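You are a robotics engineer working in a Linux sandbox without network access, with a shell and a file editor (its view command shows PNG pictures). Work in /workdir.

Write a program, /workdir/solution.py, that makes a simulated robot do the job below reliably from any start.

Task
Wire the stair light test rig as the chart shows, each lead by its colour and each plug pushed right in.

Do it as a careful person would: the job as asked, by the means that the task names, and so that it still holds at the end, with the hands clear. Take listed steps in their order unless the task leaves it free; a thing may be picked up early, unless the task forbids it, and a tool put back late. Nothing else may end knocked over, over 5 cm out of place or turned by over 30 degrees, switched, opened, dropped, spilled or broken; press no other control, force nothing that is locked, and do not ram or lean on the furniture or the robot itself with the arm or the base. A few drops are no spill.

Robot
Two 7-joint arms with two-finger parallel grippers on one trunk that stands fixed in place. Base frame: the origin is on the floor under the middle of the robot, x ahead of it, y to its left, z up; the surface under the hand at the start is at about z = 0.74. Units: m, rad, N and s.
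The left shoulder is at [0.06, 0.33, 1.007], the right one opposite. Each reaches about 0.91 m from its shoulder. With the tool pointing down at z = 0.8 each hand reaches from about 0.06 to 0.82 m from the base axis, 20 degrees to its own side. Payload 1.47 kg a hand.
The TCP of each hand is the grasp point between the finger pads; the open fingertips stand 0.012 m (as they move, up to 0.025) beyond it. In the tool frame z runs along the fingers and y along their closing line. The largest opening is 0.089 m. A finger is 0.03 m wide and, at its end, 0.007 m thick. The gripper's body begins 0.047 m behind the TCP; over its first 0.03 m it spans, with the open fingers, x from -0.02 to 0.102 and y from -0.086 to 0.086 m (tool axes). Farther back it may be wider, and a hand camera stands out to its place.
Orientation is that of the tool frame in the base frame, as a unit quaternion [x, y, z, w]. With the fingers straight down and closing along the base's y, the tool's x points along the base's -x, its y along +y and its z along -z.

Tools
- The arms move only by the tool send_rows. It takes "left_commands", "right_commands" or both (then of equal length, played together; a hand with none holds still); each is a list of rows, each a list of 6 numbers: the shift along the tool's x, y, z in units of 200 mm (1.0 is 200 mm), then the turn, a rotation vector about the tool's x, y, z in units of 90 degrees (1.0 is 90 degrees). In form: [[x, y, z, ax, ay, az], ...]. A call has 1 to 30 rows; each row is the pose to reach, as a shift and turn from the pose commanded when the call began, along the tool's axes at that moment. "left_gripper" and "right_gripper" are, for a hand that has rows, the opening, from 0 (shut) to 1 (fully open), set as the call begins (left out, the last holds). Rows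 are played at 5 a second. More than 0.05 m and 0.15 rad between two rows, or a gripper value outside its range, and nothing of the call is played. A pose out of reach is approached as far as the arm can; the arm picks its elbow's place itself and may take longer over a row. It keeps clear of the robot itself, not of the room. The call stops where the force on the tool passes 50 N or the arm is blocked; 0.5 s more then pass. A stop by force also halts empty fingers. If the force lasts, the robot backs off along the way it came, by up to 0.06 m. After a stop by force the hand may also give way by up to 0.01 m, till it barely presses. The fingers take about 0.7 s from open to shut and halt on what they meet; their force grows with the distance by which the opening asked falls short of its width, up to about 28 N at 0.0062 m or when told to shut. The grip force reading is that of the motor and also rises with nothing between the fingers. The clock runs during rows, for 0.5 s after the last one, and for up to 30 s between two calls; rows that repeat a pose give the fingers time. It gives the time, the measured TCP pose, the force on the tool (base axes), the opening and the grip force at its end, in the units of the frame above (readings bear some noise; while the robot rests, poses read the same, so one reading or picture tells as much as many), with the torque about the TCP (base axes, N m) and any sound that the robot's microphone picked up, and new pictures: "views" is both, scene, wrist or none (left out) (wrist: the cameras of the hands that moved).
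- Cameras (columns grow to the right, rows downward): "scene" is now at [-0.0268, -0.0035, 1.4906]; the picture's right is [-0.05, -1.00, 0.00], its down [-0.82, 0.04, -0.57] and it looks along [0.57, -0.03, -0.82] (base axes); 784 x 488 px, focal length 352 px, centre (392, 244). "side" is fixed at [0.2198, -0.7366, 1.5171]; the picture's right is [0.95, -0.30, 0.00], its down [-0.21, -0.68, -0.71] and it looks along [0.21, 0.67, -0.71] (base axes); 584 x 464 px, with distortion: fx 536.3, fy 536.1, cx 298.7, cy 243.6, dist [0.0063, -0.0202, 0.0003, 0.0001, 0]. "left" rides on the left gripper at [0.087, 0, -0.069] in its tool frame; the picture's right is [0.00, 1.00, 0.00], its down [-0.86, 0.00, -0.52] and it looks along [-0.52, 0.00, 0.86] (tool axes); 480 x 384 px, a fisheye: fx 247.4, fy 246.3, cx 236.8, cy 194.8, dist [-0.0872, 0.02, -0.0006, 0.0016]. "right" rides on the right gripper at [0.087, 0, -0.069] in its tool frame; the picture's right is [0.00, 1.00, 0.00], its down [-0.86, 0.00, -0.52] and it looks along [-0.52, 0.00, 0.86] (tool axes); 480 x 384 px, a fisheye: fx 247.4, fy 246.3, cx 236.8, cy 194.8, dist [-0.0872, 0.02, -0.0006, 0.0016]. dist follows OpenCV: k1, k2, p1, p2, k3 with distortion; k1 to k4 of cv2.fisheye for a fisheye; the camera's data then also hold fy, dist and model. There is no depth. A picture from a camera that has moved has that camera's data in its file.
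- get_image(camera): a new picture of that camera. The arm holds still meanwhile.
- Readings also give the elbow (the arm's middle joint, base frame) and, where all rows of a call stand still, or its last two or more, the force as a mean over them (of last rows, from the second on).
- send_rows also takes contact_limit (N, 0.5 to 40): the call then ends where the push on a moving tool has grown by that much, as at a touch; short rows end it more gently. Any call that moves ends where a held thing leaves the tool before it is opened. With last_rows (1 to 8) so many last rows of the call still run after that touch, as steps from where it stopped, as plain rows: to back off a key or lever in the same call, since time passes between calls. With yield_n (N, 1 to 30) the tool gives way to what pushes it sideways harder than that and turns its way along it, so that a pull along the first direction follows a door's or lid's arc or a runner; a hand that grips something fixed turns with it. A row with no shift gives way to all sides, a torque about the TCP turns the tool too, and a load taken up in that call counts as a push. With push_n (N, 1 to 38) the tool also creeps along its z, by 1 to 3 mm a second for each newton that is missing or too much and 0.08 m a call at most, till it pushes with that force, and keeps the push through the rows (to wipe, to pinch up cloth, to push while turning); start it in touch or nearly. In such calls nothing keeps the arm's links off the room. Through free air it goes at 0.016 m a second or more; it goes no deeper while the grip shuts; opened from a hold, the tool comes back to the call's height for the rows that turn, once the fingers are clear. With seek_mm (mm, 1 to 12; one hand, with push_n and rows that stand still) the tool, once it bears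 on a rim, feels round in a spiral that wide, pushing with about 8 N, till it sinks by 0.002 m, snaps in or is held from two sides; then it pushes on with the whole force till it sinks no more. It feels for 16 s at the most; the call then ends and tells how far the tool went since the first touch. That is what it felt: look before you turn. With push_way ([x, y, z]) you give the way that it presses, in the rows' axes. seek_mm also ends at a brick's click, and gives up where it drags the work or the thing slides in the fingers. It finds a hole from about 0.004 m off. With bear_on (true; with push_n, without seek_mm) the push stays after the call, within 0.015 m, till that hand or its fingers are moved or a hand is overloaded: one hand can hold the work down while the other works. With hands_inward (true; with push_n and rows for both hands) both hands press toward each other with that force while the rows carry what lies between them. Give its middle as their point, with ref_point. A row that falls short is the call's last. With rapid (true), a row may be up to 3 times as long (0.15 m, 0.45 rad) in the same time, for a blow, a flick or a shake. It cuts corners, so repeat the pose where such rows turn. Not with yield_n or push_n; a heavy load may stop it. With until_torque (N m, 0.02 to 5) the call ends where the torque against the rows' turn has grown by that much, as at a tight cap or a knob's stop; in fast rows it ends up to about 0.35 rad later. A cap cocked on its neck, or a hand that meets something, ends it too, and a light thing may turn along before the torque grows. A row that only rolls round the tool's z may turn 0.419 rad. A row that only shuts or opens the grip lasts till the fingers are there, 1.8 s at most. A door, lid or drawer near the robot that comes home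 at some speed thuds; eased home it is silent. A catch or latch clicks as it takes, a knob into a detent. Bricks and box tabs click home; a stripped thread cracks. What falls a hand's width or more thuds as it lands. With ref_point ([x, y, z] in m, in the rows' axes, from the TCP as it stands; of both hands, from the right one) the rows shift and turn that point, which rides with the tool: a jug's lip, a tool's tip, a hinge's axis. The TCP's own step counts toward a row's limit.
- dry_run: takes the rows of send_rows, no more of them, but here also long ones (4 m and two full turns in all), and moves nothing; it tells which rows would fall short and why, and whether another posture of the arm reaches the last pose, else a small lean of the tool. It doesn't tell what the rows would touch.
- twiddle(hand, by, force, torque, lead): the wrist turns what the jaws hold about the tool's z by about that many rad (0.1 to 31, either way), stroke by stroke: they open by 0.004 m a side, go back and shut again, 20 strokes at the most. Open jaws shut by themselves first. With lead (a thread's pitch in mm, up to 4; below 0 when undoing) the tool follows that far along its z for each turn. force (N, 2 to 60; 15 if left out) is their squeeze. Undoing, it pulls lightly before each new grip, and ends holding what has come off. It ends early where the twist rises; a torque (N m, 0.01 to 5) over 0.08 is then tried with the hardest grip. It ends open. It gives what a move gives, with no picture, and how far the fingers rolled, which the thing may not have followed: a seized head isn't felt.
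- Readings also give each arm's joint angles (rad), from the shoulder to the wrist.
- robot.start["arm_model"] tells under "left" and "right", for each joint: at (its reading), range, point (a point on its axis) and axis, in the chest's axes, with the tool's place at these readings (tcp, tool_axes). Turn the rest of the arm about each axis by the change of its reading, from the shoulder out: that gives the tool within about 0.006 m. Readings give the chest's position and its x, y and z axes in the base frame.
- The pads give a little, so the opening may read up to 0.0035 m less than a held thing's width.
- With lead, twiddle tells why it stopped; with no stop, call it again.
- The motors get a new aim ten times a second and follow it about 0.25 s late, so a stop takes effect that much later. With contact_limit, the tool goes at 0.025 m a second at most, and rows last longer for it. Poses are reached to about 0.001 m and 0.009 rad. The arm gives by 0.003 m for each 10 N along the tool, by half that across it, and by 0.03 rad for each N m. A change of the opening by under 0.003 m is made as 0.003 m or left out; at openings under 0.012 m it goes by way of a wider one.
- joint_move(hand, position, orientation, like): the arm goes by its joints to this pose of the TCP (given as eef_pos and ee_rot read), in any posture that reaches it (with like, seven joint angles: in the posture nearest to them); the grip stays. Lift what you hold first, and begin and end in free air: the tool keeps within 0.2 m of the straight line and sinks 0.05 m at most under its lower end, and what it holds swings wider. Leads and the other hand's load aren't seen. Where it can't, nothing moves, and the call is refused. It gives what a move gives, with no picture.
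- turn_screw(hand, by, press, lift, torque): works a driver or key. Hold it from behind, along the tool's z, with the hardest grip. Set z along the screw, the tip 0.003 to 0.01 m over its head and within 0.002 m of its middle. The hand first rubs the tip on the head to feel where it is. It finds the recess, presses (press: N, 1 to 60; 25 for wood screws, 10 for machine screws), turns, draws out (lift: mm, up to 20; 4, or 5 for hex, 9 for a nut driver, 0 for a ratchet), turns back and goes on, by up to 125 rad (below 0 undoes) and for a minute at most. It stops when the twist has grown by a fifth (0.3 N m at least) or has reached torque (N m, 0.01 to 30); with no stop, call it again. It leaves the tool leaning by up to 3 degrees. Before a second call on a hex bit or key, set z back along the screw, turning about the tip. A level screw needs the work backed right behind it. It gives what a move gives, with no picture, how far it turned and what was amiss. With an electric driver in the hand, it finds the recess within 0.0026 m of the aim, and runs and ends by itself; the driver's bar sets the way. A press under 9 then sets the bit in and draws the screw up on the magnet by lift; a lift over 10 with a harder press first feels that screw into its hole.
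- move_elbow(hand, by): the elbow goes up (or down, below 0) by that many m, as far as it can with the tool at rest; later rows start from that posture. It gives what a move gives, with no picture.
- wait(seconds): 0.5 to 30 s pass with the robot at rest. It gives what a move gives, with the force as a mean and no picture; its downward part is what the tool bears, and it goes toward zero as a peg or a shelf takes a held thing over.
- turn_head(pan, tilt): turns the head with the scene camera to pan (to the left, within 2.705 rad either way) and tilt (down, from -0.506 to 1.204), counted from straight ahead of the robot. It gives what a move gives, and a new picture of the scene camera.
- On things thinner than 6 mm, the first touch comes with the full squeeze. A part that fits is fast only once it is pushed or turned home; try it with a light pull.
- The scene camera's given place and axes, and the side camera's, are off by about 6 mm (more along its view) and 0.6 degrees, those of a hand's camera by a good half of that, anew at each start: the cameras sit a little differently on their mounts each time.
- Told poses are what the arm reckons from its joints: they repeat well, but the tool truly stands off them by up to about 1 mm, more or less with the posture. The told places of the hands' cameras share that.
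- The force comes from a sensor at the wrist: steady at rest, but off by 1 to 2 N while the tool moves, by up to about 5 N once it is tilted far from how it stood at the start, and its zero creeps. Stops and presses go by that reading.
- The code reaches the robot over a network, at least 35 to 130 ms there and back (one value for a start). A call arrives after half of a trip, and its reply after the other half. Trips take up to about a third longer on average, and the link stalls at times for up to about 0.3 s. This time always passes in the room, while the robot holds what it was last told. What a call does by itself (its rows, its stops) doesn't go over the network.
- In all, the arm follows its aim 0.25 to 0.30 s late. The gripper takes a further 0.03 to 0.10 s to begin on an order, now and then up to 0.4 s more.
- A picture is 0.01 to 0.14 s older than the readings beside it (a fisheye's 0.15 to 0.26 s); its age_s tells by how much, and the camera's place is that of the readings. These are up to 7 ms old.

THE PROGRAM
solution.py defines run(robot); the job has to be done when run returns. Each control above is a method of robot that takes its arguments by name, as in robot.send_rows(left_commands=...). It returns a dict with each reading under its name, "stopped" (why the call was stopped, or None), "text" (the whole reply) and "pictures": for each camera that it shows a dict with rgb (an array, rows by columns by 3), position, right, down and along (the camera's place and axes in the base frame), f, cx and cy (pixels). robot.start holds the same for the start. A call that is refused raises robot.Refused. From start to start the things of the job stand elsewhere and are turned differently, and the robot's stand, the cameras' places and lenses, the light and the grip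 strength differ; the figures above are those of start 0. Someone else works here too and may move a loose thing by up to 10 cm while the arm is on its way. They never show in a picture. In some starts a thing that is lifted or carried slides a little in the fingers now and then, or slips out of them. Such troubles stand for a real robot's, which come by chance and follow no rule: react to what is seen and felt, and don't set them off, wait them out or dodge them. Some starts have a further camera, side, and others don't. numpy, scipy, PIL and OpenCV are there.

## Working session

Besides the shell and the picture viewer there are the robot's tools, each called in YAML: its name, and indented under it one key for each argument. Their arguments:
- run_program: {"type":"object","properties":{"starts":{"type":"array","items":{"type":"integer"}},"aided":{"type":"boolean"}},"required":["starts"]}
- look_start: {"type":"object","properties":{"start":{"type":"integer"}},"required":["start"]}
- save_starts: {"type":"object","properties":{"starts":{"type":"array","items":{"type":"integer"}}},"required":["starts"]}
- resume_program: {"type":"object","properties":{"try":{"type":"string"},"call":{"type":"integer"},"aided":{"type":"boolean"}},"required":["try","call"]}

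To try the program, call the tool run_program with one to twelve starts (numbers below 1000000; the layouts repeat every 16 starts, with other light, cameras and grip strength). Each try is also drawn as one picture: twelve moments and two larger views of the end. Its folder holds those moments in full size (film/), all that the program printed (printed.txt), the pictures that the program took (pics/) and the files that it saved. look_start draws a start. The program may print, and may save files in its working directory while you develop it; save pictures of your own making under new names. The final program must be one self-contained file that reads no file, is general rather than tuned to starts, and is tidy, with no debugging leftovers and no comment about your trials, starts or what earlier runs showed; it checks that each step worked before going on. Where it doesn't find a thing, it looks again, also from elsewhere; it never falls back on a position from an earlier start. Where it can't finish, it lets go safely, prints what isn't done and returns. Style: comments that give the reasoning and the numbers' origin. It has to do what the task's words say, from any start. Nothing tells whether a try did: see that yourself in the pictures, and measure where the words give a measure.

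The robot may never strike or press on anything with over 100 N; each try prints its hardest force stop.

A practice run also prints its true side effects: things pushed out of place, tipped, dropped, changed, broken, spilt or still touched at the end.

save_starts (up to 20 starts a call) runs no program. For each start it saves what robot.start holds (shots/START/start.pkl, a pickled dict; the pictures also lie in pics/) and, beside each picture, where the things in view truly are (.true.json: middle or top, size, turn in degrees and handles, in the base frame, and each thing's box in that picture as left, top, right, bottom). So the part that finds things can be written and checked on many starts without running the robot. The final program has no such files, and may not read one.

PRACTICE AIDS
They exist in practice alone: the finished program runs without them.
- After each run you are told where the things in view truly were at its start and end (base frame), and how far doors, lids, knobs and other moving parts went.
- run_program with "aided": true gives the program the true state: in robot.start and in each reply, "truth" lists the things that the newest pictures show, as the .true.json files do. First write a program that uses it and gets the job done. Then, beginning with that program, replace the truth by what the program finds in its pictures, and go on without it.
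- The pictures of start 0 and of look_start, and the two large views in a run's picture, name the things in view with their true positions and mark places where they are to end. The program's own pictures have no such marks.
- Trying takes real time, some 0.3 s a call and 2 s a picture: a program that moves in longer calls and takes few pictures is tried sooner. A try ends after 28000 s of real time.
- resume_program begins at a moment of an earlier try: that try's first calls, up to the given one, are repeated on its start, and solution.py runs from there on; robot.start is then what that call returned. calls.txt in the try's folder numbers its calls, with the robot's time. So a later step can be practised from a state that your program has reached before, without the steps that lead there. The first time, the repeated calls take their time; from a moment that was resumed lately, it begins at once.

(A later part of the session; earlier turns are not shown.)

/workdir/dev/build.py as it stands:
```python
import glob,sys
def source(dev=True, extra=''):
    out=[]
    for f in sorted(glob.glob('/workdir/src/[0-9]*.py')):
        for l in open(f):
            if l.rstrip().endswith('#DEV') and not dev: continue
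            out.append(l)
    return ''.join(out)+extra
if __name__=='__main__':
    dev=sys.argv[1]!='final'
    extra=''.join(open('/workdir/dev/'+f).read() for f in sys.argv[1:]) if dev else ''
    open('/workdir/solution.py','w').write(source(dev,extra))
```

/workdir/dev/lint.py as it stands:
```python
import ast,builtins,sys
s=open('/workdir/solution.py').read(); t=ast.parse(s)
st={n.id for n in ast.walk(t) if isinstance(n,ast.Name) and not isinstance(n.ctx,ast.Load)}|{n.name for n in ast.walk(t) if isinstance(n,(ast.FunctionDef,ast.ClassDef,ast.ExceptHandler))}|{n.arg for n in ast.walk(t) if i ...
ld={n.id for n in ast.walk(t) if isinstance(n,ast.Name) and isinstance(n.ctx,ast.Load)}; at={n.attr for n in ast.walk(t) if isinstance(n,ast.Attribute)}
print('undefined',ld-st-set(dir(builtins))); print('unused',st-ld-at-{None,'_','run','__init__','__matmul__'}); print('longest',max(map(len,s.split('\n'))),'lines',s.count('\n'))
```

```bash
cd /workdir/dev; python3 build.py final; python3 lint.py; cat /workdir/solution.py | sed -n 1,420p
```

```text
undefined set()
unused set()
longest 127 lines 1410
"""Wire the stair light test rig as its chart shows.

The head camera finds the rig. Each hand camera is then calibrated on the rig's
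sockets, and one of them reads the chart. The plugs are taken from the mat one
by one, pushed home in their sockets and at the end all looked over again.

Unless noted otherwise, places are in metres in the rig's frame: the origin is
on the mat under the middle of the rig's face, x goes into the face, y to the
left and z up.
"""
import collections
import contextlib
import functools
import itertools
from dataclasses import dataclass

import cv2
import numpy as np
from scipy.optimize import least_squares, linear_sum_assignment
from scipy.sparse import coo_matrix
from scipy.sparse.csgraph import dijkstra
from scipy.spatial import KDTree
from scipy.spatial.transform import Rotation

AHEAD, LEFT, UP = np.eye(3)

# The rig's face, measured in calibrated hand-camera pictures: 14 sockets from
# left to right, 36 mm apart within a panel.
SOCKET_Y = np.array([290, 254, 218, 160, 124, 54, 18,
                     -18, -54, -124, -160, -218, -254, -290]) / 1000
SOCKET_Z = 0.042
SOCKET_RADIUS = 0.008
SOCKETS = np.outer(SOCKET_Y, LEFT) + SOCKET_Z * UP
LABEL_RISE = 0.0225  # from a socket up to the middle of its letter
RIG_HALF_WIDTH, RIG_HEIGHT = 0.318, 0.104
RIG_RGB = (65, 95, 100)
# First socket, last socket and colour of each panel; the second is SUPPLY.
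PANELS = ((0, 2, (215, 205, 180)), (3, 4, (215, 180, 40)), (5, 8, (175, 190, 205)),
          (9, 10, (190, 210, 175)), (11, 13, (215, 205, 180)))
PANEL_MARGIN, PANEL_BOTTOM, PANEL_TOP = 0.025, 0.016, 0.100
SUPPLY_MIDDLE = np.array([0.0, 0.142, 0.055])
# Bare places on the rig's top, between its switches, its lamp and its fuse.
BARE_Y = (0.180, 0.089, -0.089, -0.182)
PATCH_STEP = 0.0005  # the face is resampled a little finer than a hand's camera sees it
# The bench is given as about 0.74 m high and the mat lies on it. This only
# starts the search: the calibration measures the height.
MAT_HEIGHT_GUESS = 0.748

# A plug, from the middle of its eight-sided body: the pin ahead, a cone and the cable behind.
BODY_HALF, PIN_LENGTH, CONE_END = 0.016, 0.016, -0.026
BODY_RADIUS, CABLE_RADIUS = 0.007, 0.002
LOOP_HEIGHT = 0.037  # a wired lead is stiff enough to stand out nearly level

# What the colours' names mean, as shares of white.
COLOURS = {"red": (0.85, 0.22, 0.30), "orange": (0.92, 0.48, 0.18),
           "yellow": (0.90, 0.78, 0.22), "green": (0.15, 0.55, 0.35),
           "blue": (0.17, 0.50, 0.88), "white": (0.92, 0.92, 0.92),
           "black": (0.18, 0.18, 0.18)}


class Trouble(Exception):
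    """A step did not work; the message says what was seen."""


class Snagged(Exception):
    """A hand can't leave without pulling the rig along."""


# ---------------------------------------------------------------- geometry

def unit(v):
    return v / np.linalg.norm(v, axis=-1, keepdims=True)


def distance(a, b):
    return np.linalg.norm(a - b, axis=-1)


def turn(axis, angle):
    """Rotation matrices about a base axis ('x', 'y' or 'z'), one per angle."""
    return Rotation.from_rotvec(np.multiply.outer(angle, np.eye(3)["xyz".index(axis)])).as_matrix()


def ramp(value, zero, one):
    """0 at `zero`, 1 at `one`, level beyond them."""
    return np.clip((value - zero) / (one - zero), 0, 1)


@dataclass
class Pose:
    """A frame: its origin and its axes (as columns)."""
    at: np.ndarray
    axes: np.ndarray

    def __matmul__(self, other):
        return Pose(self.outward(other.at), self.axes @ other.axes)

    def inverse(self):
        return Pose(-self.at @ self.axes, self.axes.T)

    def outward(self, points):
        return points @ self.axes.T + self.at

    def inward(self, points):
        return (points - self.at) @ self.axes

    def moved(self, shift):
        return Pose(self.at + shift, self.axes)

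    def at_height(self, z):
        return self.moved((z - self.at[2]) * UP)

    def numbers(self):
        return np.r_[self.at, Rotation.from_matrix(self.axes).as_rotvec()]

    @staticmethod
    def of(numbers):
        """From a shift and a rotation vector."""
        return Pose(np.array(numbers[:3], float), Rotation.from_rotvec(numbers[3:]).as_matrix())


# Where a hand's camera is told to ride on its tool; the axes are right, down, along.
CAMERA_ON_TOOL = Pose(np.array([0.0869, 0.0, -0.0694]), turn("y", -0.5432) @ turn("z", np.pi / 2))


def sample(image, pixels):
    """Interpolated values of an image at an array of (column, row); 0 outside."""
    flat = np.asarray(pixels, np.float32).reshape(-1, 2)
    # cv2.remap wants a two-dimensional map with sides under 32768.
    padded = np.pad(flat, ((0, -len(flat) % 256), (0, 0))).reshape(-1, 256, 2)
    values = cv2.remap(image, padded, None, cv2.INTER_LINEAR)
    values = values.reshape((-1,) + image.shape[2:])[:len(flat)]
    return values.reshape(np.shape(pixels)[:-1] + image.shape[2:])


class View:
    """A picture, its lens and its camera's pose (as told, in the base frame, unless given)."""

    def __init__(self, picture, pose=None):
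        self.picture = picture
        self.rgb = np.asarray(picture["rgb"], np.float32)
        axes = np.array([picture["right"], picture["down"], picture["along"]]).T
        self.told = Pose(np.array(picture["position"]), Rotation.from_matrix(axes).as_matrix())
        self.pose = pose or self.told
        self.focal = np.array([picture["f"], picture.get("fy", picture["f"])])
        self.centre = np.array([picture["cx"], picture["cy"]])
        # The lens as a table: angle off the axis against radius in the picture.
        self.angles = np.linspace(0, 1.5, 600)
        if picture.get("model") == "fisheye":
            self.radii = self.angles * np.polyval([*picture["dist"][::-1], 1], self.angles ** 2)
        else:
            self.radii = np.tan(self.angles)

    def project(self, points):
        q = self.pose.inward(points)
        off = np.hypot(q[..., 0], q[..., 1]) + 1e-12
        radius = np.interp(np.arctan2(off, q[..., 2]), self.angles, self.radii)
        return q[..., :2] * (radius / off)[..., None] * self.focal + self.centre

    def rays(self, pixels):
        xy = (pixels - self.centre) / self.focal
        radius = np.linalg.norm(xy, axis=-1, keepdims=True) + 1e-12
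        angle = np.interp(radius, self.radii, self.angles)
        return np.concatenate([xy * np.sin(angle) / radius, np.cos(angle)], -1) @ self.pose.axes.T

    def at_height(self, pixels, z):
        rays = self.rays(pixels)
        return self.pose.at + rays * (z - self.pose.at[2]) / rays[..., 2:]

    def colours(self, points):
        return sample(self.rgb, self.project(points))


def climb(score, start, spread, rounds=12, crowd=120):
    """Maximise score(rows of numbers) by the cross-entropy method; gives numbers and score."""
    dice = np.random.default_rng(0)
    best = np.array(start, float)
    mean, cov = np.zeros(len(best)), np.eye(len(best))
    for _ in range(rounds):
        steps = dice.multivariate_normal(mean, cov, crowd)
        steps[0] = (best - start) / spread
        scores = score(start + steps * spread)
        elite = steps[np.argsort(-scores)[:crowd // 6]]
        best = start + elite[0] * spread
        # Spread about the old mean, so that the search keeps its pace along a slope.
        cov = 0.25 * cov + 0.75 * (elite - mean).T @ (elite - mean) / len(elite)
        mean = elite.mean(0)
    return best, scores.max()


def likeness(seen, model):
    """Correlation of each row of colours with the model's, whatever the light's cast."""
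    seen = seen / (seen.mean(-2, keepdims=True) + 1e-6) - 1
    model = model / model.mean(0) - 1
    return (seen * model).sum((-1, -2)) / np.sqrt((seen ** 2).sum((-1, -2)) * (model ** 2).sum() + 1e-9)


# ------------------------------------------------------- the rig and the chart

def face_model(margin=0.0):
    """Points on the rig's face and their colours; white paper as far as `margin` round it."""
    y, z = (g.ravel() for g in np.meshgrid(
        np.arange(0.002 - RIG_HALF_WIDTH - margin, RIG_HALF_WIDTH + margin - 0.004, 0.006),
        np.arange(0.003 - margin, RIG_HEIGHT + margin - 0.005, 0.008)))
    # Scattered within their cells, so that a match varies smoothly with the pose.
    jitter = np.random.default_rng(0).uniform(-0.5, 0.5, (2, len(y)))
    y, z = y + 0.006 * jitter[0], z + 0.008 * jitter[1]
    rgb = np.full((len(y), 3), 220.0)
    rgb[(abs(y) < RIG_HALF_WIDTH + 0.001) & (z > -0.001) & (z < RIG_HEIGHT)] = RIG_RGB
    for first, last, colour in PANELS:
        panel = ((y < SOCKET_Y[first] + PANEL_MARGIN) & (y > SOCKET_Y[last] - PANEL_MARGIN)
                 & (z > PANEL_BOTTOM) & (z < PANEL_TOP))
        rgb[panel] = colour
        rgb[panel & (z > 0.078)] *= 0.75  # the title's letters cover about a quarter
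    points = np.outer(y, LEFT) + np.outer(z, UP)
    return points, rgb


def yellow_patches(view):
    """Middles and areas (pixels) of patches that may be the yellow SUPPLY panel."""
    smooth = cv2.GaussianBlur(view.rgb, (0, 0), 1.0)
    hue, saturation, _ = cv2.split(cv2.cvtColor(smooth / 255, cv2.COLOR_RGB2HSV))
    mask = ((hue > 42) & (hue < 80) & (saturation > 0.55)).astype(np.uint8)
    mask = cv2.morphologyEx(mask, cv2.MORPH_OPEN, np.ones((5, 5), np.uint8))
    _, _, stats, middles = cv2.connectedComponentsWithStats(mask)
    return [(middle, area) for (_, _, w, h, area), middle in zip(stats[1:], middles[1:])
            if 80 < area < 6000 and area > 0.45 * w * h and 0.3 < w / h < 3.5]


def find_rig(view, last=None):
    """The rig's frame in the base frame, to a centimetre or two, or None; `last` is where it stood."""
    points, model = face_model()
    model[np.linalg.norm(points[:, None] - SOCKETS, axis=2).min(1) < SOCKET_RADIUS] = 60

    def score(rows):  # x and y of the SUPPLY panel, yaw
        middles = np.c_[rows[:, :2], np.full(len(rows), height)]
        spread = (points - SUPPLY_MIDDLE) @ turn("z", rows[:, 2]).transpose(0, 2, 1)
        return likeness(view.colours(middles[:, None] + spread), model)

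    height = MAT_HEIGHT_GUESS + SUPPLY_MIDDLE[2]
    fits = []
    for middle, _ in yellow_patches(view):
        rows = np.array([[*view.at_height(middle, height)[:2], yaw]
                         for yaw in np.arange(-0.8, 0.8, 0.02)])
        fits.append(climb(score, rows[score(rows).argmax()], np.array([0.01, 0.008, 0.03]), 8, 48))
    if last:  # nobody moves it by more than 10 cm
        fits = [fit for fit in fits if distance(fit[0][:2], last.outward(SUPPLY_MIDDLE)[:2]) < 0.15]
    (x, y, yaw), match = max(fits, key=lambda fit: fit[1], default=((0, 0, 0), 0))
    # The bare face gives about 0.8, the face behind all the leads 0.55, its drawing on the chart 0.5.
    if match < (0.42 if last else 0.62):
        return None
    return Pose(np.array([x, y, height]) - turn("z", yaw) @ SUPPLY_MIDDLE, turn("z", yaw))


def read_chart(view):
    """The colour that the chart gives each socket, or None if it can't be read.

    The chart is a scale drawing of the rig's face, with a coloured line down from
    each socket. A smaller drawing nearer by looks the same as one of full size
    farther off, so the face's model is fitted at full size.
    """
    points, model = face_model(margin=0.014)
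    off_lines = (abs(points[:, 1:2] - SOCKET_Y).min(1) > 0.008) | (points[:, 2] > 0.078)
    points, model = points[off_lines], model[off_lines]

    def place(rows, on_face):  # pixel of the SUPPLY panel, log distance, yaw, lean, roll
        middles = view.pose.at + view.rays(rows[:, :2]) * np.exp(rows[:, 2:3])
        axes = turn("z", rows[:, 3]) @ turn("y", rows[:, 4]) @ turn("x", rows[:, 5])
        return middles[:, None] + (on_face - SUPPLY_MIDDLE) @ axes.transpose(0, 2, 1)

    def score(rows):
        return likeness(view.colours(place(rows, points)), model)

    fits = []
    for middle, area in yellow_patches(view):
        away = view.focal[0] * 0.085 / np.sqrt(area)  # the panel is 85 mm square
        rows = np.array([[*middle, np.log(away) + far, yaw, 0.5, 0]
                         for far in np.arange(-0.8, 0.2, 0.025) for yaw in np.arange(-0.6, 0.6, 0.05)])
        spread = np.array([1.5, 1.5, 0.02, 0.05, 0.12, 0.015])
        fits.append(climb(score, rows[score(rows).argmax()], spread, 16, 96))
    best, match = max(fits, key=lambda fit: fit[1], default=(None, 0))
    if match < 0.55:  # a true fit gives about 0.7, other things under 0.3
        return None

    def colours_at(y, heights):
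        spots = np.array([[0, side, z] for side in y for z in heights])
        return view.colours(place(best[None], spots)).reshape(len(y), len(heights), 3).mean(1)

    # The dot on the socket is the line's widest part; the panel beside it tells the light.
    panels = [colour for first, last, colour in PANELS for _ in range(first, last + 1)]
    white = 220 * np.median(colours_at(SOCKET_Y - 0.016, [SOCKET_Z]) / panels, 0)
    inks = colours_at(SOCKET_Y, SOCKET_Z + np.array([0.001, -0.001, -0.003])) / white
    # Every lead has two ends, so every colour is dealt out twice.
    names = 2 * list(COLOURS)
    misfit = np.linalg.norm(inks[:, None] - np.array([COLOURS[name] for name in names]), axis=2)
    sockets, dealt = linear_sum_assignment(misfit)
    if (misfit[sockets, dealt] - misfit.min(1)).max() > 0.1 or misfit[sockets, dealt].max() > 0.45:
        return None
    return [names[i] for i in dealt]


def face_patch(view, middle, half):
    """Brightness of a square of the rig's face as seen from straight ahead."""
    count = round(half / PATCH_STEP)
    offsets = np.arange(-count, count + 1) * PATCH_STEP
    points = middle + offsets[None, :, None] * LEFT + offsets[:, None, None] * UP
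    return view.colours(points)[..., :2].mean(2)  # without blue, in which the yellow panel is dark


def spot(view, point, template, slack, least, opening=1):
    """The pixel at which a mark on the face shows, within `slack` of `point`, or None."""
    sight = point - view.pose.at
    if np.linalg.norm(sight) > 0.42 or unit(sight)[0] < 0.45:
        return None  # too small or too aslant to measure
    patch = face_patch(view, point, len(template) // 2 * PATCH_STEP + slack)
    patch = cv2.morphologyEx(patch, cv2.MORPH_OPEN, cv2.getStructuringElement(cv2.MORPH_ELLIPSE, (opening, opening)))
    match = cv2.matchTemplate(patch, template, cv2.TM_CCOEFF_NORMED)
    _, peak, _, (col, row) = cv2.minMaxLoc(match)
    if peak < least or not (0 < col < len(match) - 1 and 0 < row < len(match) - 1):
        return None
    y = col - len(match) // 2 + vertex(*match[row, col - 1:col + 2])
    z = row - len(match) // 2 + vertex(*match[row - 1:row + 2, col])
    return view.project(point + PATCH_STEP * (y * LEFT + z * UP))


def spot_sockets(view, slack):
    """Pixels of the empty sockets that lie within `slack` of where the view expects them."""
    offsets = np.arange(-25, 26) * PATCH_STEP
    disc = ramp(np.hypot(*np.meshgrid(offsets, offsets)), SOCKET_RADIUS - 0.001, SOCKET_RADIUS + 0.001)
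    # The opening wipes out the thin ring of bright metal in the dark disc. A finger,
    # cable or plug across the disc brings the match well below 0.92.
    pixels = [spot(view, socket, disc.astype(np.float32), slack, 0.92, opening=7) for socket in SOCKETS]
    return {index: pixel for index, pixel in enumerate(pixels) if pixel is not None}


def learn_labels(views):
    """A picture of the letter over each socket: these stay in view when the sockets fill up."""
    best = {}
    for view in views:
        for index, pixel in spot_sockets(view, 0.004).items():
            ray = view.rays(pixel)
            away = -view.pose.at[0] / ray[0]
            label = face_patch(view, view.pose.at + ray * away + LABEL_RISE * UP, 0.0115)
            margins = label[:, [0, -1]]
            # Bare panel shows on both sides unless a finger is in the way.
            if margins.min() > 0.7 * margins.max() and away < best.get(index, (1,))[0]:
                best[index] = away, label
    return {index: label for index, (_, label) in best.items()}


def rig_shift(view, labels, slack=0.012):
    """Where the view shows the rig, in the frame that it was thought to have, or None."""
    marks = [(SOCKETS[index], pixel) for index, pixel in spot_sockets(view, slack).items()]
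    for index, label in labels.items():
        point = SOCKETS[index] + LABEL_RISE * UP
        marks.append((point, spot(view, point, label, slack, 0.8)))
    marks = [mark for mark in marks if mark[1] is not None]
    if len(marks) < 3:
        return None
    points, pixels = (np.array(column) for column in zip(*marks))

    def misses(x):
        return view.project(Pose.of([*x[:3], 0, 0, x[3]]).outward(points)) - pixels

    # The rig may slide and turn; its height seems to change only by the arm's error.
    x = least_squares(lambda x: np.r_[misses(x).ravel() / 0.3, x / (0.005, 0.003, 0.001, 0.02)],
                      np.zeros(4), x_scale=1e-3, loss="soft_l1").x
    agreeing = np.linalg.norm(misses(x), axis=1) < 1.2
    # The sockets all look alike: only a letter shows that they aren't miscounted.
    if agreeing.sum() < max(3, 0.6 * len(marks)) or not (points[agreeing, 2] > SOCKET_Z).any():
        return None
    return Pose.of([*x[:3], 0, 0, x[3]])


def vertex(before, peak, after):
    """Offset of the top of the parabola through three neighbouring values."""
    return 0.5 * (before - after) / min(before - 2 * peak + after, -1e-9)


def finger_outline():
    """Points on the outline of the fully open fingers, with the way along it and out of it.

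    In the tool's frame, as the hand's camera sees them. The stated sizes of the
    fingers were refined to a tenth of a millimetre against the rig's sockets.
    """
    edges = (((15.2, 51.8, 3.0), (15.2, 51.8, 10.5), (0, 1, 0)),       # back of the finger
             ((15.2, 47.5, 10.8), (15.2, 50.8, 10.8), (0, 0, 1)),      # its end
             ((-11.0, 44.55, 11.3), (11.0, 44.55, 11.3), (0, 0, 1)),   # end of the pad
             ((-14.7, 44.55, -16.0), (-14.7, 44.55, 8.0), (0, -1, 0)))  # far side of the pad
    rows = [np.array([point / 1000, unit(np.subtract(end, start)), out]) * (1, side, 1)
            for side in (1, -1) for start, end, out in edges for point in np.linspace(start, end, 6)]
    return np.array(rows).transpose(1, 0, 2)


def trace_fingers(views):
    """Pixels and normals of the fingers' outline in pictures taken with the hand open."""
    # The fingers are dark in every picture; what lies behind them is light in some.
    image = np.max([cv2.GaussianBlur(view.rgb.mean(2), (0, 0), 0.6) for view in views], 0)
    view = View(views[0].picture, CAMERA_ON_TOOL)
    points, along, out = finger_outline()
    pixels = view.project(points)
    normals = unit(view.project(points + 1e-4 * along) - pixels)[:, ::-1] * (1, -1)
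    normals *= np.sign(((view.project(points + 1e-4 * out) - pixels) * normals).sum(1))[:, None]
    shift = np.zeros(3)
    for blur, spread in ((4, 0.006), (1, 0.001)):
        soft = np.log(cv2.GaussianBlur(image, (0, 0), blur) + 10)

        def contrast(shifts):
            at = view.project(points + shifts[:, None])
            return (sample(soft, at + blur * normals) - sample(soft, at - blur * normals)).mean(1)

        shift, _ = climb(contrast, shift, np.full(3, spread), 10, 600)
    pixels = view.project(points + shift)
    across = np.arange(-4, 4.1, 0.25)
    profiles = sample(image, pixels[:, None] + normals[:, None] * across[:, None])
    slope = np.maximum(np.diff(profiles, axis=1), 1e-3) ** 2
    offsets = (slope * (across[1:] - 0.125)).sum(1) / slope.sum(1)
    return pixels + normals * offsets[:, None], normals
```

```bash
sed -n 420,900p /workdir/solution.py
```

```text
def calibrate(views, rig):
    """Fit the rig's frame and each camera's offset on its mount to the hands' pictures.

    A camera sits up to a centimetre off its told place, and a pin has to meet its
    hole within a millimetre or two. The fingers in the picture tie the camera to
    the tool, the sockets tie it to the rig. `views` holds a list for each hand.
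    """
    outline = finger_outline()[0]
    traces = [trace_fingers(own) for own in views]
    sightings = []

    def unpack(x):
        return rig @ Pose.of([*x[:3], 0, 0, x[3]]), [Pose.of(six) for six in x[4:].reshape(-1, 6)]

    def socket_misses(x):
        frame, mounts = unpack(x)
        misses = []
        for hand, view, found in sightings:
            view.pose = frame.inverse() @ view.told @ mounts[hand]
            misses += [view.project(SOCKETS[i]) - pixel for i, pixel in found.items()]
        return np.ravel(misses)

    def errors(x):
        # Each term over its scatter. That of the mounts is stated; that of the
        # sockets is mostly the arm's own millimetre.
        terms = [x[:4] / 0.05, (x[4:].reshape(-1, 2, 3) / [[0.004], [0.006]]).ravel(), socket_misses(x) / 1.5]
        for own, (pixels, normals), mount in zip(views, traces, unpack(x)[1]):
            own[0].pose = CAMERA_ON_TOOL @ mount
            terms.append(((own[0].project(outline) - pixels) * normals).sum(1) / 0.3)
        return np.concatenate(terms)

    def sight(x, slack):
        frame, mounts = unpack(x)
        return [(hand, view, spot_sockets(View(view.picture, frame.inverse() @ view.told @ mounts[hand]), slack))
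                for hand, own in enumerate(views) for view in own]

    x = least_squares(errors, np.zeros(4 + 6 * len(views)), x_scale=1e-3, loss="soft_l1").x
    # The head camera's guess may be off by more than the sockets' pitch: try those around it.
    guesses = [np.r_[shift, x[2:]] for shift in itertools.product(np.arange(-2, 3) * 0.018, repeat=2)]
    x = max(guesses, key=lambda guess: sum(len(found) for _, _, found in sight(guess, 0.015)))
    for slack in (0.015, 0.004):
        sightings = sight(x, slack)
        x = least_squares(errors, x, x_scale=1e-3, loss="soft_l1").x
    seen = {index for _, _, found in sightings for index in found}
    # The gaps between the panels let at most 9 sockets fit if the row is miscounted.
    if len(seen) < 11 or min(len(found) for _, _, found in sightings) < 4 or np.median(abs(socket_misses(x))) > 1:
        return None
    return unpack(x)


# ---------------------------------------------------------- plugs in pictures

def plug_pose(row):
    """A plug's frame from x, y, z, yaw and pitch: mid-body, with x toward the pin."""
    return Pose(np.array(row[:3]), turn("z", row[3]) @ turn("y", row[4]))


def seated(socket):
    """The pose of a plug that is right in."""
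    return Pose(SOCKETS[socket] - BODY_HALF * AHEAD, np.eye(3))


def heading(pose):
    return np.arctan2(pose.axes[1, 0], pose.axes[0, 0])


def plug_row(pose):
    return np.r_[pose.at, heading(pose), -np.arcsin(pose.axes[2, 0])]


def plug_rim():
    """A plug's outline, one half and then the other: place on its axis, radius, angle round it."""
    side = [(s, BODY_RADIUS, 0) for s in np.linspace(-0.014, 0.014, 5)]
    front = [(BODY_HALF, BODY_RADIUS, a) for a in np.radians([35, 55, 78])]
    shoulder = [(-BODY_HALF, BODY_RADIUS, a) for a in np.radians([-20, -32])]
    half = np.array(side + front + shoulder + [(-0.024, 0.0035, 0), (-0.032, CABLE_RADIUS, 0)])
    return np.vstack([half, half * (1, 1, -1) + (0, 0, np.pi)]).T


RIM = plug_rim()
REAR_RIM = RIM[:, RIM[0] < -0.01]  # all of a seated plug that shows against the mat
# How unsure x, y, z, yaw and pitch are when a plug's pose is refined.
ON_THE_MAT = (0.002, 0.002, 0, 0.1, 0)
IN_THE_AIR = (0.002, 0.001, 0.002, 0.05, 0.08)
IN_A_SOCKET = (0.003, 0.001, 0, 0.02, 0)


class HandView(View):
    """A hand camera's picture, placed in the rig's frame, that can tell the leads' colours."""

    def __init__(self, picture, pose, tool, opening):
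        super().__init__(picture, pose)
        self.tool = tool
        pixels = np.indices(self.rgb.shape[1::-1]).T
        ground = self.at_height(pixels, 0)
        self.ground = self.shows(ground) & (self.rays(pixels)[..., 2] < 0) & (ground[..., 0] < 0)
        mat = self.ground & (ground[..., 0] > -0.26) & (abs(ground[..., 1]) < 0.37)
        # The grey mat tells the colour of the light.
        smooth = cv2.GaussianBlur(self.rgb, (0, 0), 0.7)
        grey = np.median(smooth[mat], 0) if mat.sum() > 500 else np.ones(3)
        balanced = (smooth * grey.mean() / grey).astype(np.float32)
        self.hue, self.saturation, _ = cv2.split(cv2.cvtColor(balanced, cv2.COLOR_RGB2HSV))
        # Shadows vary, so white and black are told against the grey ground round about.
        # All else is overlaid with a chequerboard, which leaves the median as it is.
        brightness = balanced.mean(2).clip(1, 254)
        around = np.where(self.ground & (self.saturation < 0.25), brightness, pixels.sum(2) % 2 * 255)
        around = cv2.medianBlur(around.astype(np.uint8), 101)
        self.shade = brightness / np.where(around % 255, around, grey.mean())
        # Scaled so that, in light or shadow, they step up by about 1 from the mat to a plug.
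        self.tones = {"white": np.log(balanced.min(2) + 5) / 0.25, "black": -np.log(balanced.max(2) + 5) / 0.7}
        self.inks, self.clear_parts = {}, {}
        self.fingers = np.zeros(brightness.shape, np.uint8)
        for side in (1, -1):  # as boxes that thicken from the tip up
            corners = [(x, side * (opening / 2 + y), z) for x in (-0.016, 0.016)
                       for y, z in ((0, 0.025), (0.008, 0.025), (0, -0.03), (0.021, -0.03))]
            pixels = self.project(tool.outward(np.array(corners))).round().astype(np.int32)
            cv2.fillConvexPoly(self.fingers, cv2.convexHull(pixels), 1)

    def frames(self, points):
        """Whether points lie within the picture and the fisheye's circle."""
        pixels = self.project(points)
        return ((unit(points - self.pose.at) @ self.pose.axes[:, 2] > np.cos(1.11))
                & (pixels >= 0).all(-1) & (pixels < self.rgb.shape[1::-1]).all(-1))

    def shows(self, points):
        """Whether points are in the picture, on the near side of the line of sight past the fingertips."""
        return self.frames(points) & ((points - self.pose.at) @ self.tool.axes @ (1, 0, 0.72) > 0)

    def ink(self, colour):
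        """For each pixel, from 0 to 1, how well it shows a lead of this colour."""
        if colour not in self.inks:
            if colour == "white":
                ink = ramp(self.shade, 1.05, 1.3) * ramp(self.saturation, 0.35, 0.2)
            elif colour == "black":
                ink = ramp(self.shade, 0.72, 0.42) * ramp(self.saturation, 0.5, 0.3)
            else:
                hue = cv2.cvtColor(np.float32([[COLOURS[colour]]]), cv2.COLOR_RGB2HSV)[0, 0, 0]
                # Red, orange and yellow lie about 28 degrees of hue apart.
                ink = ramp(abs((self.hue - hue + 180) % 360 - 180), 18, 10) * ramp(self.saturation, 0.25, 0.6)
            self.inks[colour] = ink.astype(np.float32)
        return self.inks[colour]

    def clear_part(self, colour):
        """For each pixel, 1 unless a finger or another lead may hide this colour there."""
        if colour not in self.clear_parts:
            # White counts only beyond the mat's brightest patches; black is too like a plug's shadow.
            others = np.any([self.ink(name) > (0.95 if name == "white" else 0.6)
                             for name in COLOURS if name not in (colour, "black")], 0)
            self.clear_parts[colour] = 1 - cv2.dilate(others | self.fingers, np.ones((3, 3))).astype(np.float32)
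        return self.clear_parts[colour]

    def plug_match(self, colour, rows, rim=RIM):
        """For each plug pose, up to 1: the colour is inside the outline and not outside it."""
        place, radius, angle = rim
        middle = rows[:, None, :3]
        axis = (turn("z", rows[:, 3]) @ turn("y", rows[:, 4]))[:, None, :, 0]
        sight = unit(middle - self.pose.at)
        side = unit(np.cross(sight, axis))
        lengthwise = np.cross(side, sight)
        over = np.cross(axis, side)
        over *= np.sign((over * lengthwise).sum(-1, keepdims=True))
        cos, sin = np.cos(angle)[:, None], np.sin(angle)[:, None]
        rim = middle + axis * place[:, None] + radius[:, None] * (side * cos + over * sin)
        out = side * cos + lengthwise * sin
        margins = np.array([[-0.0022, -0.0007], [0.0022, 0.0007]])[..., None, None, None]
        pixels = self.project(rim + margins * out)
        inside, outside = sample(self.tones.get(colour, self.ink(colour)), pixels)
        clear = sample(self.clear_part(colour), pixels).min(0)
        steps = (inside - outside).clip(-1, 1)
        # A cable gives one edge of a body as well; only a body gives the opposite one too.
        opposite = np.roll(steps + 1 - clear, len(place) // 2, axis=2)
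        steps = (steps + np.minimum(steps, opposite)) / 2
        return (steps * clear).mean((0, 2)) / (0.35 + 0.65 * clear.mean((0, 2)))

    def plug_near(self, colour, plug):
        """Match and pose of a plug that may have swung or slid a little on the mat."""
        slides = np.arange(-0.02, 0.021, 0.002)
        moves = np.array(list(itertools.product(slides, slides, [0], np.arange(-1.05, 1.1, 0.15), [0])))
        rows = plug_row(plug) + moves
        start = rows[(self.plug_match(colour, rows) - 4 * np.linalg.norm(moves[:, :2], axis=1)).argmax()]
        return max((fit_plug([self], colour, pose, ON_THE_MAT) for pose in (plug, plug_pose(start))), key=lambda fit: fit[0])

    def loose_plugs(self, colour, seated):
        """Match and pose of each plug of this colour in view, but for those at the `seated` places."""
        x, y = np.meshgrid(np.arange(-0.42, -0.004, 0.001), np.arange(-0.52, 0.52, 0.001))
        ground = np.stack([x, y, np.full(x.shape, BODY_RADIUS)], -1)
        pixels = self.project(ground)
        clear = self.clear_part(colour) * self.ground
        inked, seen = (cv2.GaussianBlur(sample(image, pixels), (0, 0), 4) for image in (self.ink(colour) * clear, clear))
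        # Over that spread a body, 14 mm wide, is nearly all colour and a 4 mm cable under half.
        share = inked / (seen + 0.1) * (distance(ground, self.pose.at) < 2.3 * self.pose.at[2])  # not too aslant
        _, _, _, middles = cv2.connectedComponentsWithStats(
            ((share > 0.45) & (share == cv2.dilate(share, np.ones((21, 21))))).astype(np.uint8))
        found = []
        for col, row in middles[1:].astype(int):
            middle = ground[row, col]
            if any(distance(self.at_height(self.project(at), BODY_RADIUS), middle) < 0.02 for at in seated):
                continue
            starts = np.array([[*(middle + turn("z", yaw) @ (x, y, 0)), yaw, 0] for yaw in np.arange(-3, 3.1, 0.2)
                               for x in np.arange(-0.012, 0.013, 0.004) for y in (-0.003, 0, 0.003)])
            start = starts[self.plug_match(colour, starts).argmax()]
            # With its cable hidden a plug looks much the same reversed; most point at the rig.
            fits = [fit_plug([self], colour, plug_pose(start + (0, 0, 0, yaw, 0)), ON_THE_MAT) for yaw in (0, np.pi)]
            found.append(max(fits, key=lambda fit: fit[0] + 0.04 * np.cos(heading(fit[1]))))
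        found.sort(key=lambda fit: -fit[0])
        return [(match, plug) for i, (match, plug) in enumerate(found)
                if match > 0.5 and plug.at[0] < -0.004 and self.shows(plug.outward(np.outer([-0.03, 0.022], AHEAD))).all()
                and all(np.linalg.norm(plug.at - other.at) > 0.013 for _, other in found[:i])]


def fit_plug(views, colour, plug, spread, rim=RIM):
    """Match and refined pose of a plug."""
    def score(rows):
        return np.mean([view.plug_match(colour, rows, rim) for view in views], 0)

    row, match = climb(score, plug_row(plug), np.array(spread) + 1e-9)
    return match, plug_pose(row)


def triangulate(views, colour, plug):
    """Match and full pose of a plug that the last view shows as if it lay flat at `plug`."""
    pixel = views[-1].project(plug.at)
    rows = np.array([[*views[-1].at_height(pixel, z), heading(plug) + yaw, pitch]
                     for z in np.arange(BODY_RADIUS, 0.07, 0.002)
                     for yaw in np.arange(-0.3, 0.31, 0.1) for pitch in np.arange(-0.6, 1, 0.15)])
    start = rows[np.sum([view.plug_match(colour, rows) for view in views], 0).argmax()]
    return fit_plug(views, colour, plug_pose(start), IN_THE_AIR)


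# ------------------------------------------------------------------ the hands

def attitude(yaw=0.0, lean=0.26, roll=0.0):
    """Tool axes with the fingers down and the camera toward the robot.

    The usual lean tips the wrist back, clear of the rig and the switches on its top.
    """
    return turn("z", yaw) @ turn("x", roll) @ turn("y", -lean) @ np.diag([-1.0, 1.0, -1.0])


# The tool in the frame of the plug that it holds. The fingertips, 25 mm beyond the TCP,
# then clear the mat by 2 mm, and the face by 6 mm once the plug is home.
GRIP = Pose(np.array([-0.011, 0.0, 0.023]), attitude())
TAIL_GRIP = GRIP.moved(-0.03 * AHEAD)  # on the cone and the cable, only to draw a plug out
FULL_OPENING = 0.089
TOUCH = 6  # N: well over the force reading's error in motion, and too little to shift the rig
PICK_OPENING = 0.028  # 7 mm of play on either side, and 16 mm to a neighbour in the row
HOVER = 0.016 * UP  # so far over a grip, the fingertips pass over plugs but push raised cables aside
# Heights of the TCP at which the fingertips pass 5 cm and a held plug 3 cm over the wired leads.
TRAVEL_HEIGHT, CARRY_HEIGHT = 0.115, 0.1
SHOULDER = np.array([0.06, 0.33, 1.007])  # the left one in the base frame, as stated
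REACH = 0.77  # from a shoulder to a plug on the mat, seen from above, as dry_run tells it
# The joint angles of a parked arm whose elbow is turned out by 40 degrees.
EASY_POSTURE = [-1.0, 0.7, 1.2, 1.2, -0.65, 1.6, -2.75]


class Body:
    """The robot, its latest readings and the rig's frame in its base frame."""

    def __init__(self, robot):
        self.robot = robot
        self.state = dict(robot.start)
        self.rig = Pose(np.zeros(3), np.eye(3))
        self.snaps = 0  # how often the microphone has heard a plug snap home

    def call(self, control, **arguments):
        try:
            reply = getattr(self.robot, control)(**arguments)
        except self.robot.Refused as refusal:
            raise Trouble(f"{control} was refused: {refusal}") from refusal
        self.state.update(reply)
        self.snaps += "snap" in reply["text"]
        return reply


class Hand:
    def __init__(self, body, name, side):
        self.body, self.name, self.side = body, name, side
        self.mount = Pose(np.zeros(3), np.eye(3))

    def reading(self, what):
        return np.array(self.body.state[f"{self.name}_{what}"])

    @property
    def pose(self):
        axes = Rotation.from_quat(self.reading("ee_rot")).as_matrix()
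        return self.body.rig.inverse() @ Pose(self.reading("eef_pos"), axes)

    @property
    def force(self):
        return self.reading("force") @ self.body.rig.axes

    def holds_plug(self):
        """The opening reads 14 mm on a plug's flats, and 18 mm with a cable caught as well."""
        return 0.012 < self.reading("width") < 0.016 and self.reading("grip_force") > 8

    def rows(self, path, step):
        """Rows from the present pose through the poses of `path`, `step` apart at most."""
        origin = last = self.pose
        rows = []
        for target in path:
            leg = (last.inverse() @ target).numbers()
            count = int(max(np.linalg.norm(leg[:3]) / step, np.linalg.norm(leg[3:]) / max(0.14, 3 * step))) + 1
            rows += [(origin.inverse() @ last @ Pose.of(leg * i / count)).numbers() for i in range(1, count + 1)]
            last = target
        return (np.array(rows) / np.repeat([0.2, np.pi / 2], 3)).tolist()

    def send(self, rows, opening=None, **options):
        options[f"{self.name}_commands"] = rows
        if opening is not None:
            options[f"{self.name}_gripper"] = float(opening / FULL_OPENING)
        return self.body.call("send_rows", **options)

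    def go(self, *path, step=0.045, **options):
        """Follow the path, in calls of 30 rows at most, and give the last reply."""
        rows = self.rows(path, step)
        if len(rows) <= 30:
            return self.send(rows, **options)
        if len(path) == 1:
            path = (self.pose @ Pose.of((self.pose.inverse() @ path[0]).numbers() / 2), path[0])
        reply = self.go(*path[:-1], step=step, **options)
        return reply if reply["stopped"] else self.go(path[-1], step=step, **options)

    def move(self, *path, **options):
        """Follow a path that should be free, to its end."""
        for leg in (path, path[-1:]):  # after a fast move the arm may still lag
            stopped = self.go(*leg, **options)["stopped"]
            if stopped:
                raise Trouble(stopped)
            miss = (self.pose.inverse() @ path[-1]).numbers()
            if np.linalg.norm(miss[:3]) < 0.006 and np.linalg.norm(miss[3:]) < 0.05:
                return
        raise Trouble(f"the {self.name} hand fell short")

    def lower(self, *path):
        """Ease the open fingers down round a plug. They lengthen as they shut, so they must touch nothing."""
        free = self.force[2]
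        if self.go(*path, step=0.003, contact_limit=TOUCH)["stopped"] or self.force[2] > free + 2.5:
            raise Trouble(f"the {self.name} hand's fingers came down on something")

    def set_opening(self, opening):
        self.send([[0.0] * 6] * 2, opening)

    def press(self, way, force, **options):
        return self.send([[0.0] * 6] * 8, push_n=force, push_way=(way @ self.pose.axes).tolist(), **options)

    @property
    def shoulder(self):
        return self.body.rig.inward(SHOULDER * (1, self.side, 1))

    def stretch(self, point):
        """How far a point is from this arm's shoulder, seen from above."""
        return distance(point[:2], self.shoulder[:2])

    def reaches(self, *path):
        reply = self.body.robot.dry_run(**{f"{self.name}_commands": self.rows(path, 0.3)})
        return "fall short" not in reply["text"]

    def pose_at_socket(self, socket, grip):
        """The tool's pose with a plug held so and right in, or None if it is out of reach."""
        # Rolling about the plug lengthens the reach. 25 mm are left for the arm's give under the push.
        homes = (Pose(seated(socket).at, turn("x", -self.side * roll)) @ grip for roll in (0, 0.2, 0.35, 0.5))
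        return next((home for home in homes if clear_of_rig(home)
                     and self.reaches(self.pose.at_height(CARRY_HEIGHT), home.moved(0.025 * AHEAD))), None)

    @property
    def tipped_over(self):
        """Whether the upper arm has passed the upright, as it may within 0.55 m of its shoulder.

        On a long reach the first and last joints then run into their ends.
        """
        return self.reading("joint angles")[1] < 0

    def park(self, opening=None):
        """Wait high up at the side, out of the other arm's way and the head camera's view, in a good posture."""
        target = Pose(np.array([0.63, self.side * 0.48, 1.05]), attitude(self.side * 0.3, lean=0))
        here, there = self.pose, self.body.rig.inverse() @ target
        if distance(here.at, there.at) > 0.02:
            # Up first, and a little toward the robot, as a stretched arm has to.
            rise = max(0.0, there.at[2] - 0.06 - here.at[2]) * (UP - 0.3 * AHEAD)
            try:
                self.move(here.moved(rise), there, there, opening=opening)
            except Trouble:
                if self.pose.at[2] < there.at[2] - 0.08:  # from higher up, the joints can do the rest
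                    raise
        elif opening is not None:
            self.set_opening(opening)
        # The third joint turns the elbow out, and it wanders from move to move.
        if self.tipped_over or abs(self.reading("joint angles")[2] - EASY_POSTURE[2]) > 0.45:
            with contextlib.suppress(Trouble):  # refused, the arm does as well as it can till next time
                self.body.call("joint_move", hand=self.name, position=target.at.tolist(),
                               orientation=Rotation.from_matrix(target.axes).as_quat().tolist(), like=EASY_POSTURE)

    def picture(self):
        return self.body.call("get_image", camera=self.name)["pictures"][self.name]

    def placed(self, picture):
        told = self.body.rig.inverse() @ View(picture).told
        return HandView(picture, told @ self.mount, told @ CAMERA_ON_TOOL.inverse(), self.reading("width"))

    def look(self):
        view = self.placed(self.picture())
        return view


def grips(plug, hold):
    """Ways to take a plug, best first: the tool's pose in the plug's frame and in the rig's."""
    *_, yaw, pitch = plug_row(plug)
    # The hand follows half of a plug's pitch now and the other half when it levels it.
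    grip = Pose(np.zeros(3), turn("y", -pitch / 2)) @ hold
    # The wrist need not turn all the way: the closing fingers straighten the plug.
    for short in (0, 0.2, 0.4):
        yield grip, plug_pose([*plug.at, yaw - np.sign(yaw) * short, pitch]) @ grip


def clear_of_plugs(tool, sockets):
    """Whether the fingers, open to take a plug, miss the plugs in these sockets."""
    points = tool.inward(SOCKETS[sorted(sockets), None] - np.outer([0.01, 0.025, 0.04], AHEAD))
    # At that height a finger is 30 mm wide and 15 mm thick.
    return not (abs(points[..., :2]) - BODY_RADIUS < (0.015, PICK_OPENING / 2 + 0.015)).all(-1).any()


def clear_of_rig(tool):
    """Whether the nearly shut gripper keeps 3 mm off the rig and the switches on its top."""
    # Corners of the fingers, of the body with the camera, and of the wrist. With the
    # fingers nearly shut the body is 0.13 m wide in the hand camera's pictures.
    boxes = (((-0.015, 0.015), 0.022, 0.025), ((-0.02, 0.11), 0.066, -0.047), ((-0.04, 0.11), 0.066, -0.09))
    corners = tool.outward(np.array([(x, y, z) for ends, half, z in boxes for x in ends for y in (-half, 0, half)]))
    return not ((corners[:, 0] > -0.003) & (abs(corners[:, 1]) < RIG_HALF_WIDTH + 0.02)
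                & (corners[:, 2] < RIG_HEIGHT + 0.02)).any()


# ------------------------------------------------------------------- planning

def first_move(plugs, sockets):
    """The plug and the socket with which to go on with a lead.

    The first plug is carried away from the other, never over it: if each passed over
    the other, the cable would twist into a curl that can snare a finger. It goes to the
    farther socket unless that is over 0.24 m off, where the cable swings the other round.
    """
    if len(plugs) == 1:
        return plugs[0], min(sockets, key=lambda i: distance(SOCKETS[i], plugs[0].at))
    moves = []
    for (plug, other), socket in itertools.product(itertools.permutations(plugs), sockets):
        gap = (SOCKET_Y[socket] - other.at[1]) * np.sign(plug.at[1] - other.at[1])
        moves.append(((gap > 0, gap if gap < 0.24 else -gap), plug, socket))
    return max(moves, key=lambda move: move[0])[1:]


def next_step(chart, loose, filled):
    """The plug and socket to do next, or None; `loose` lists the plugs of each colour.

    A wired lead stands out in a loop over the row of loose plugs. The leads go in the
    order in which these loops hinder least. Each is finished before the next is begun,
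    so that the cables don't plait.
    """
    sockets = {colour: [i for i, name in enumerate(chart) if name == colour and i not in filled] for colour in loose}
    colours = [colour for colour in loose if sockets[colour] and loose[colour]]

    @functools.cache
    def hindrance(over, under):
        ends = SOCKET_Y[sockets[over]]
        depths = np.ptp(ends) / 2 - abs(ends.mean() - [plug.at[1] for plug in loose[under]])
        # Over the row a loop is about 30 mm narrower on each side than at the sockets. Worst
        # is one plug inside it and one outside; least, one right under its cable.
        return (0, 3, 1)[(depths > 0.03).sum()] + 0.2 * (abs(depths) <= 0.03).sum()

    def cost(order):  # squared, since two loops over one lead are worse than one over each of two
        return sum(sum(hindrance(over, under) for over in order[:i]) ** 2 for i, under in enumerate(order))

    begun = [colour for colour in colours if len(sockets[colour]) == 1]
    order = begun or min(itertools.permutations(colours), key=cost)
    return first_move(loose[order[0]], sockets[order[0]]) if order else None


def trace_cable(view, colour, *ends):
    """Points along a raised cable: the way between its two ends that keeps most to its colour."""
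    x, y = np.meshgrid(np.arange(CONE_END - BODY_HALF, -0.24, -0.003), np.arange(-0.39, 0.39, 0.003))
    points = np.stack([x, y, np.full(x.shape, LOOP_HEIGHT)], -1).reshape(-1, 3)
    ink = sample(cv2.dilate(view.ink(colour), np.ones((3, 3))), view.project(points))
```

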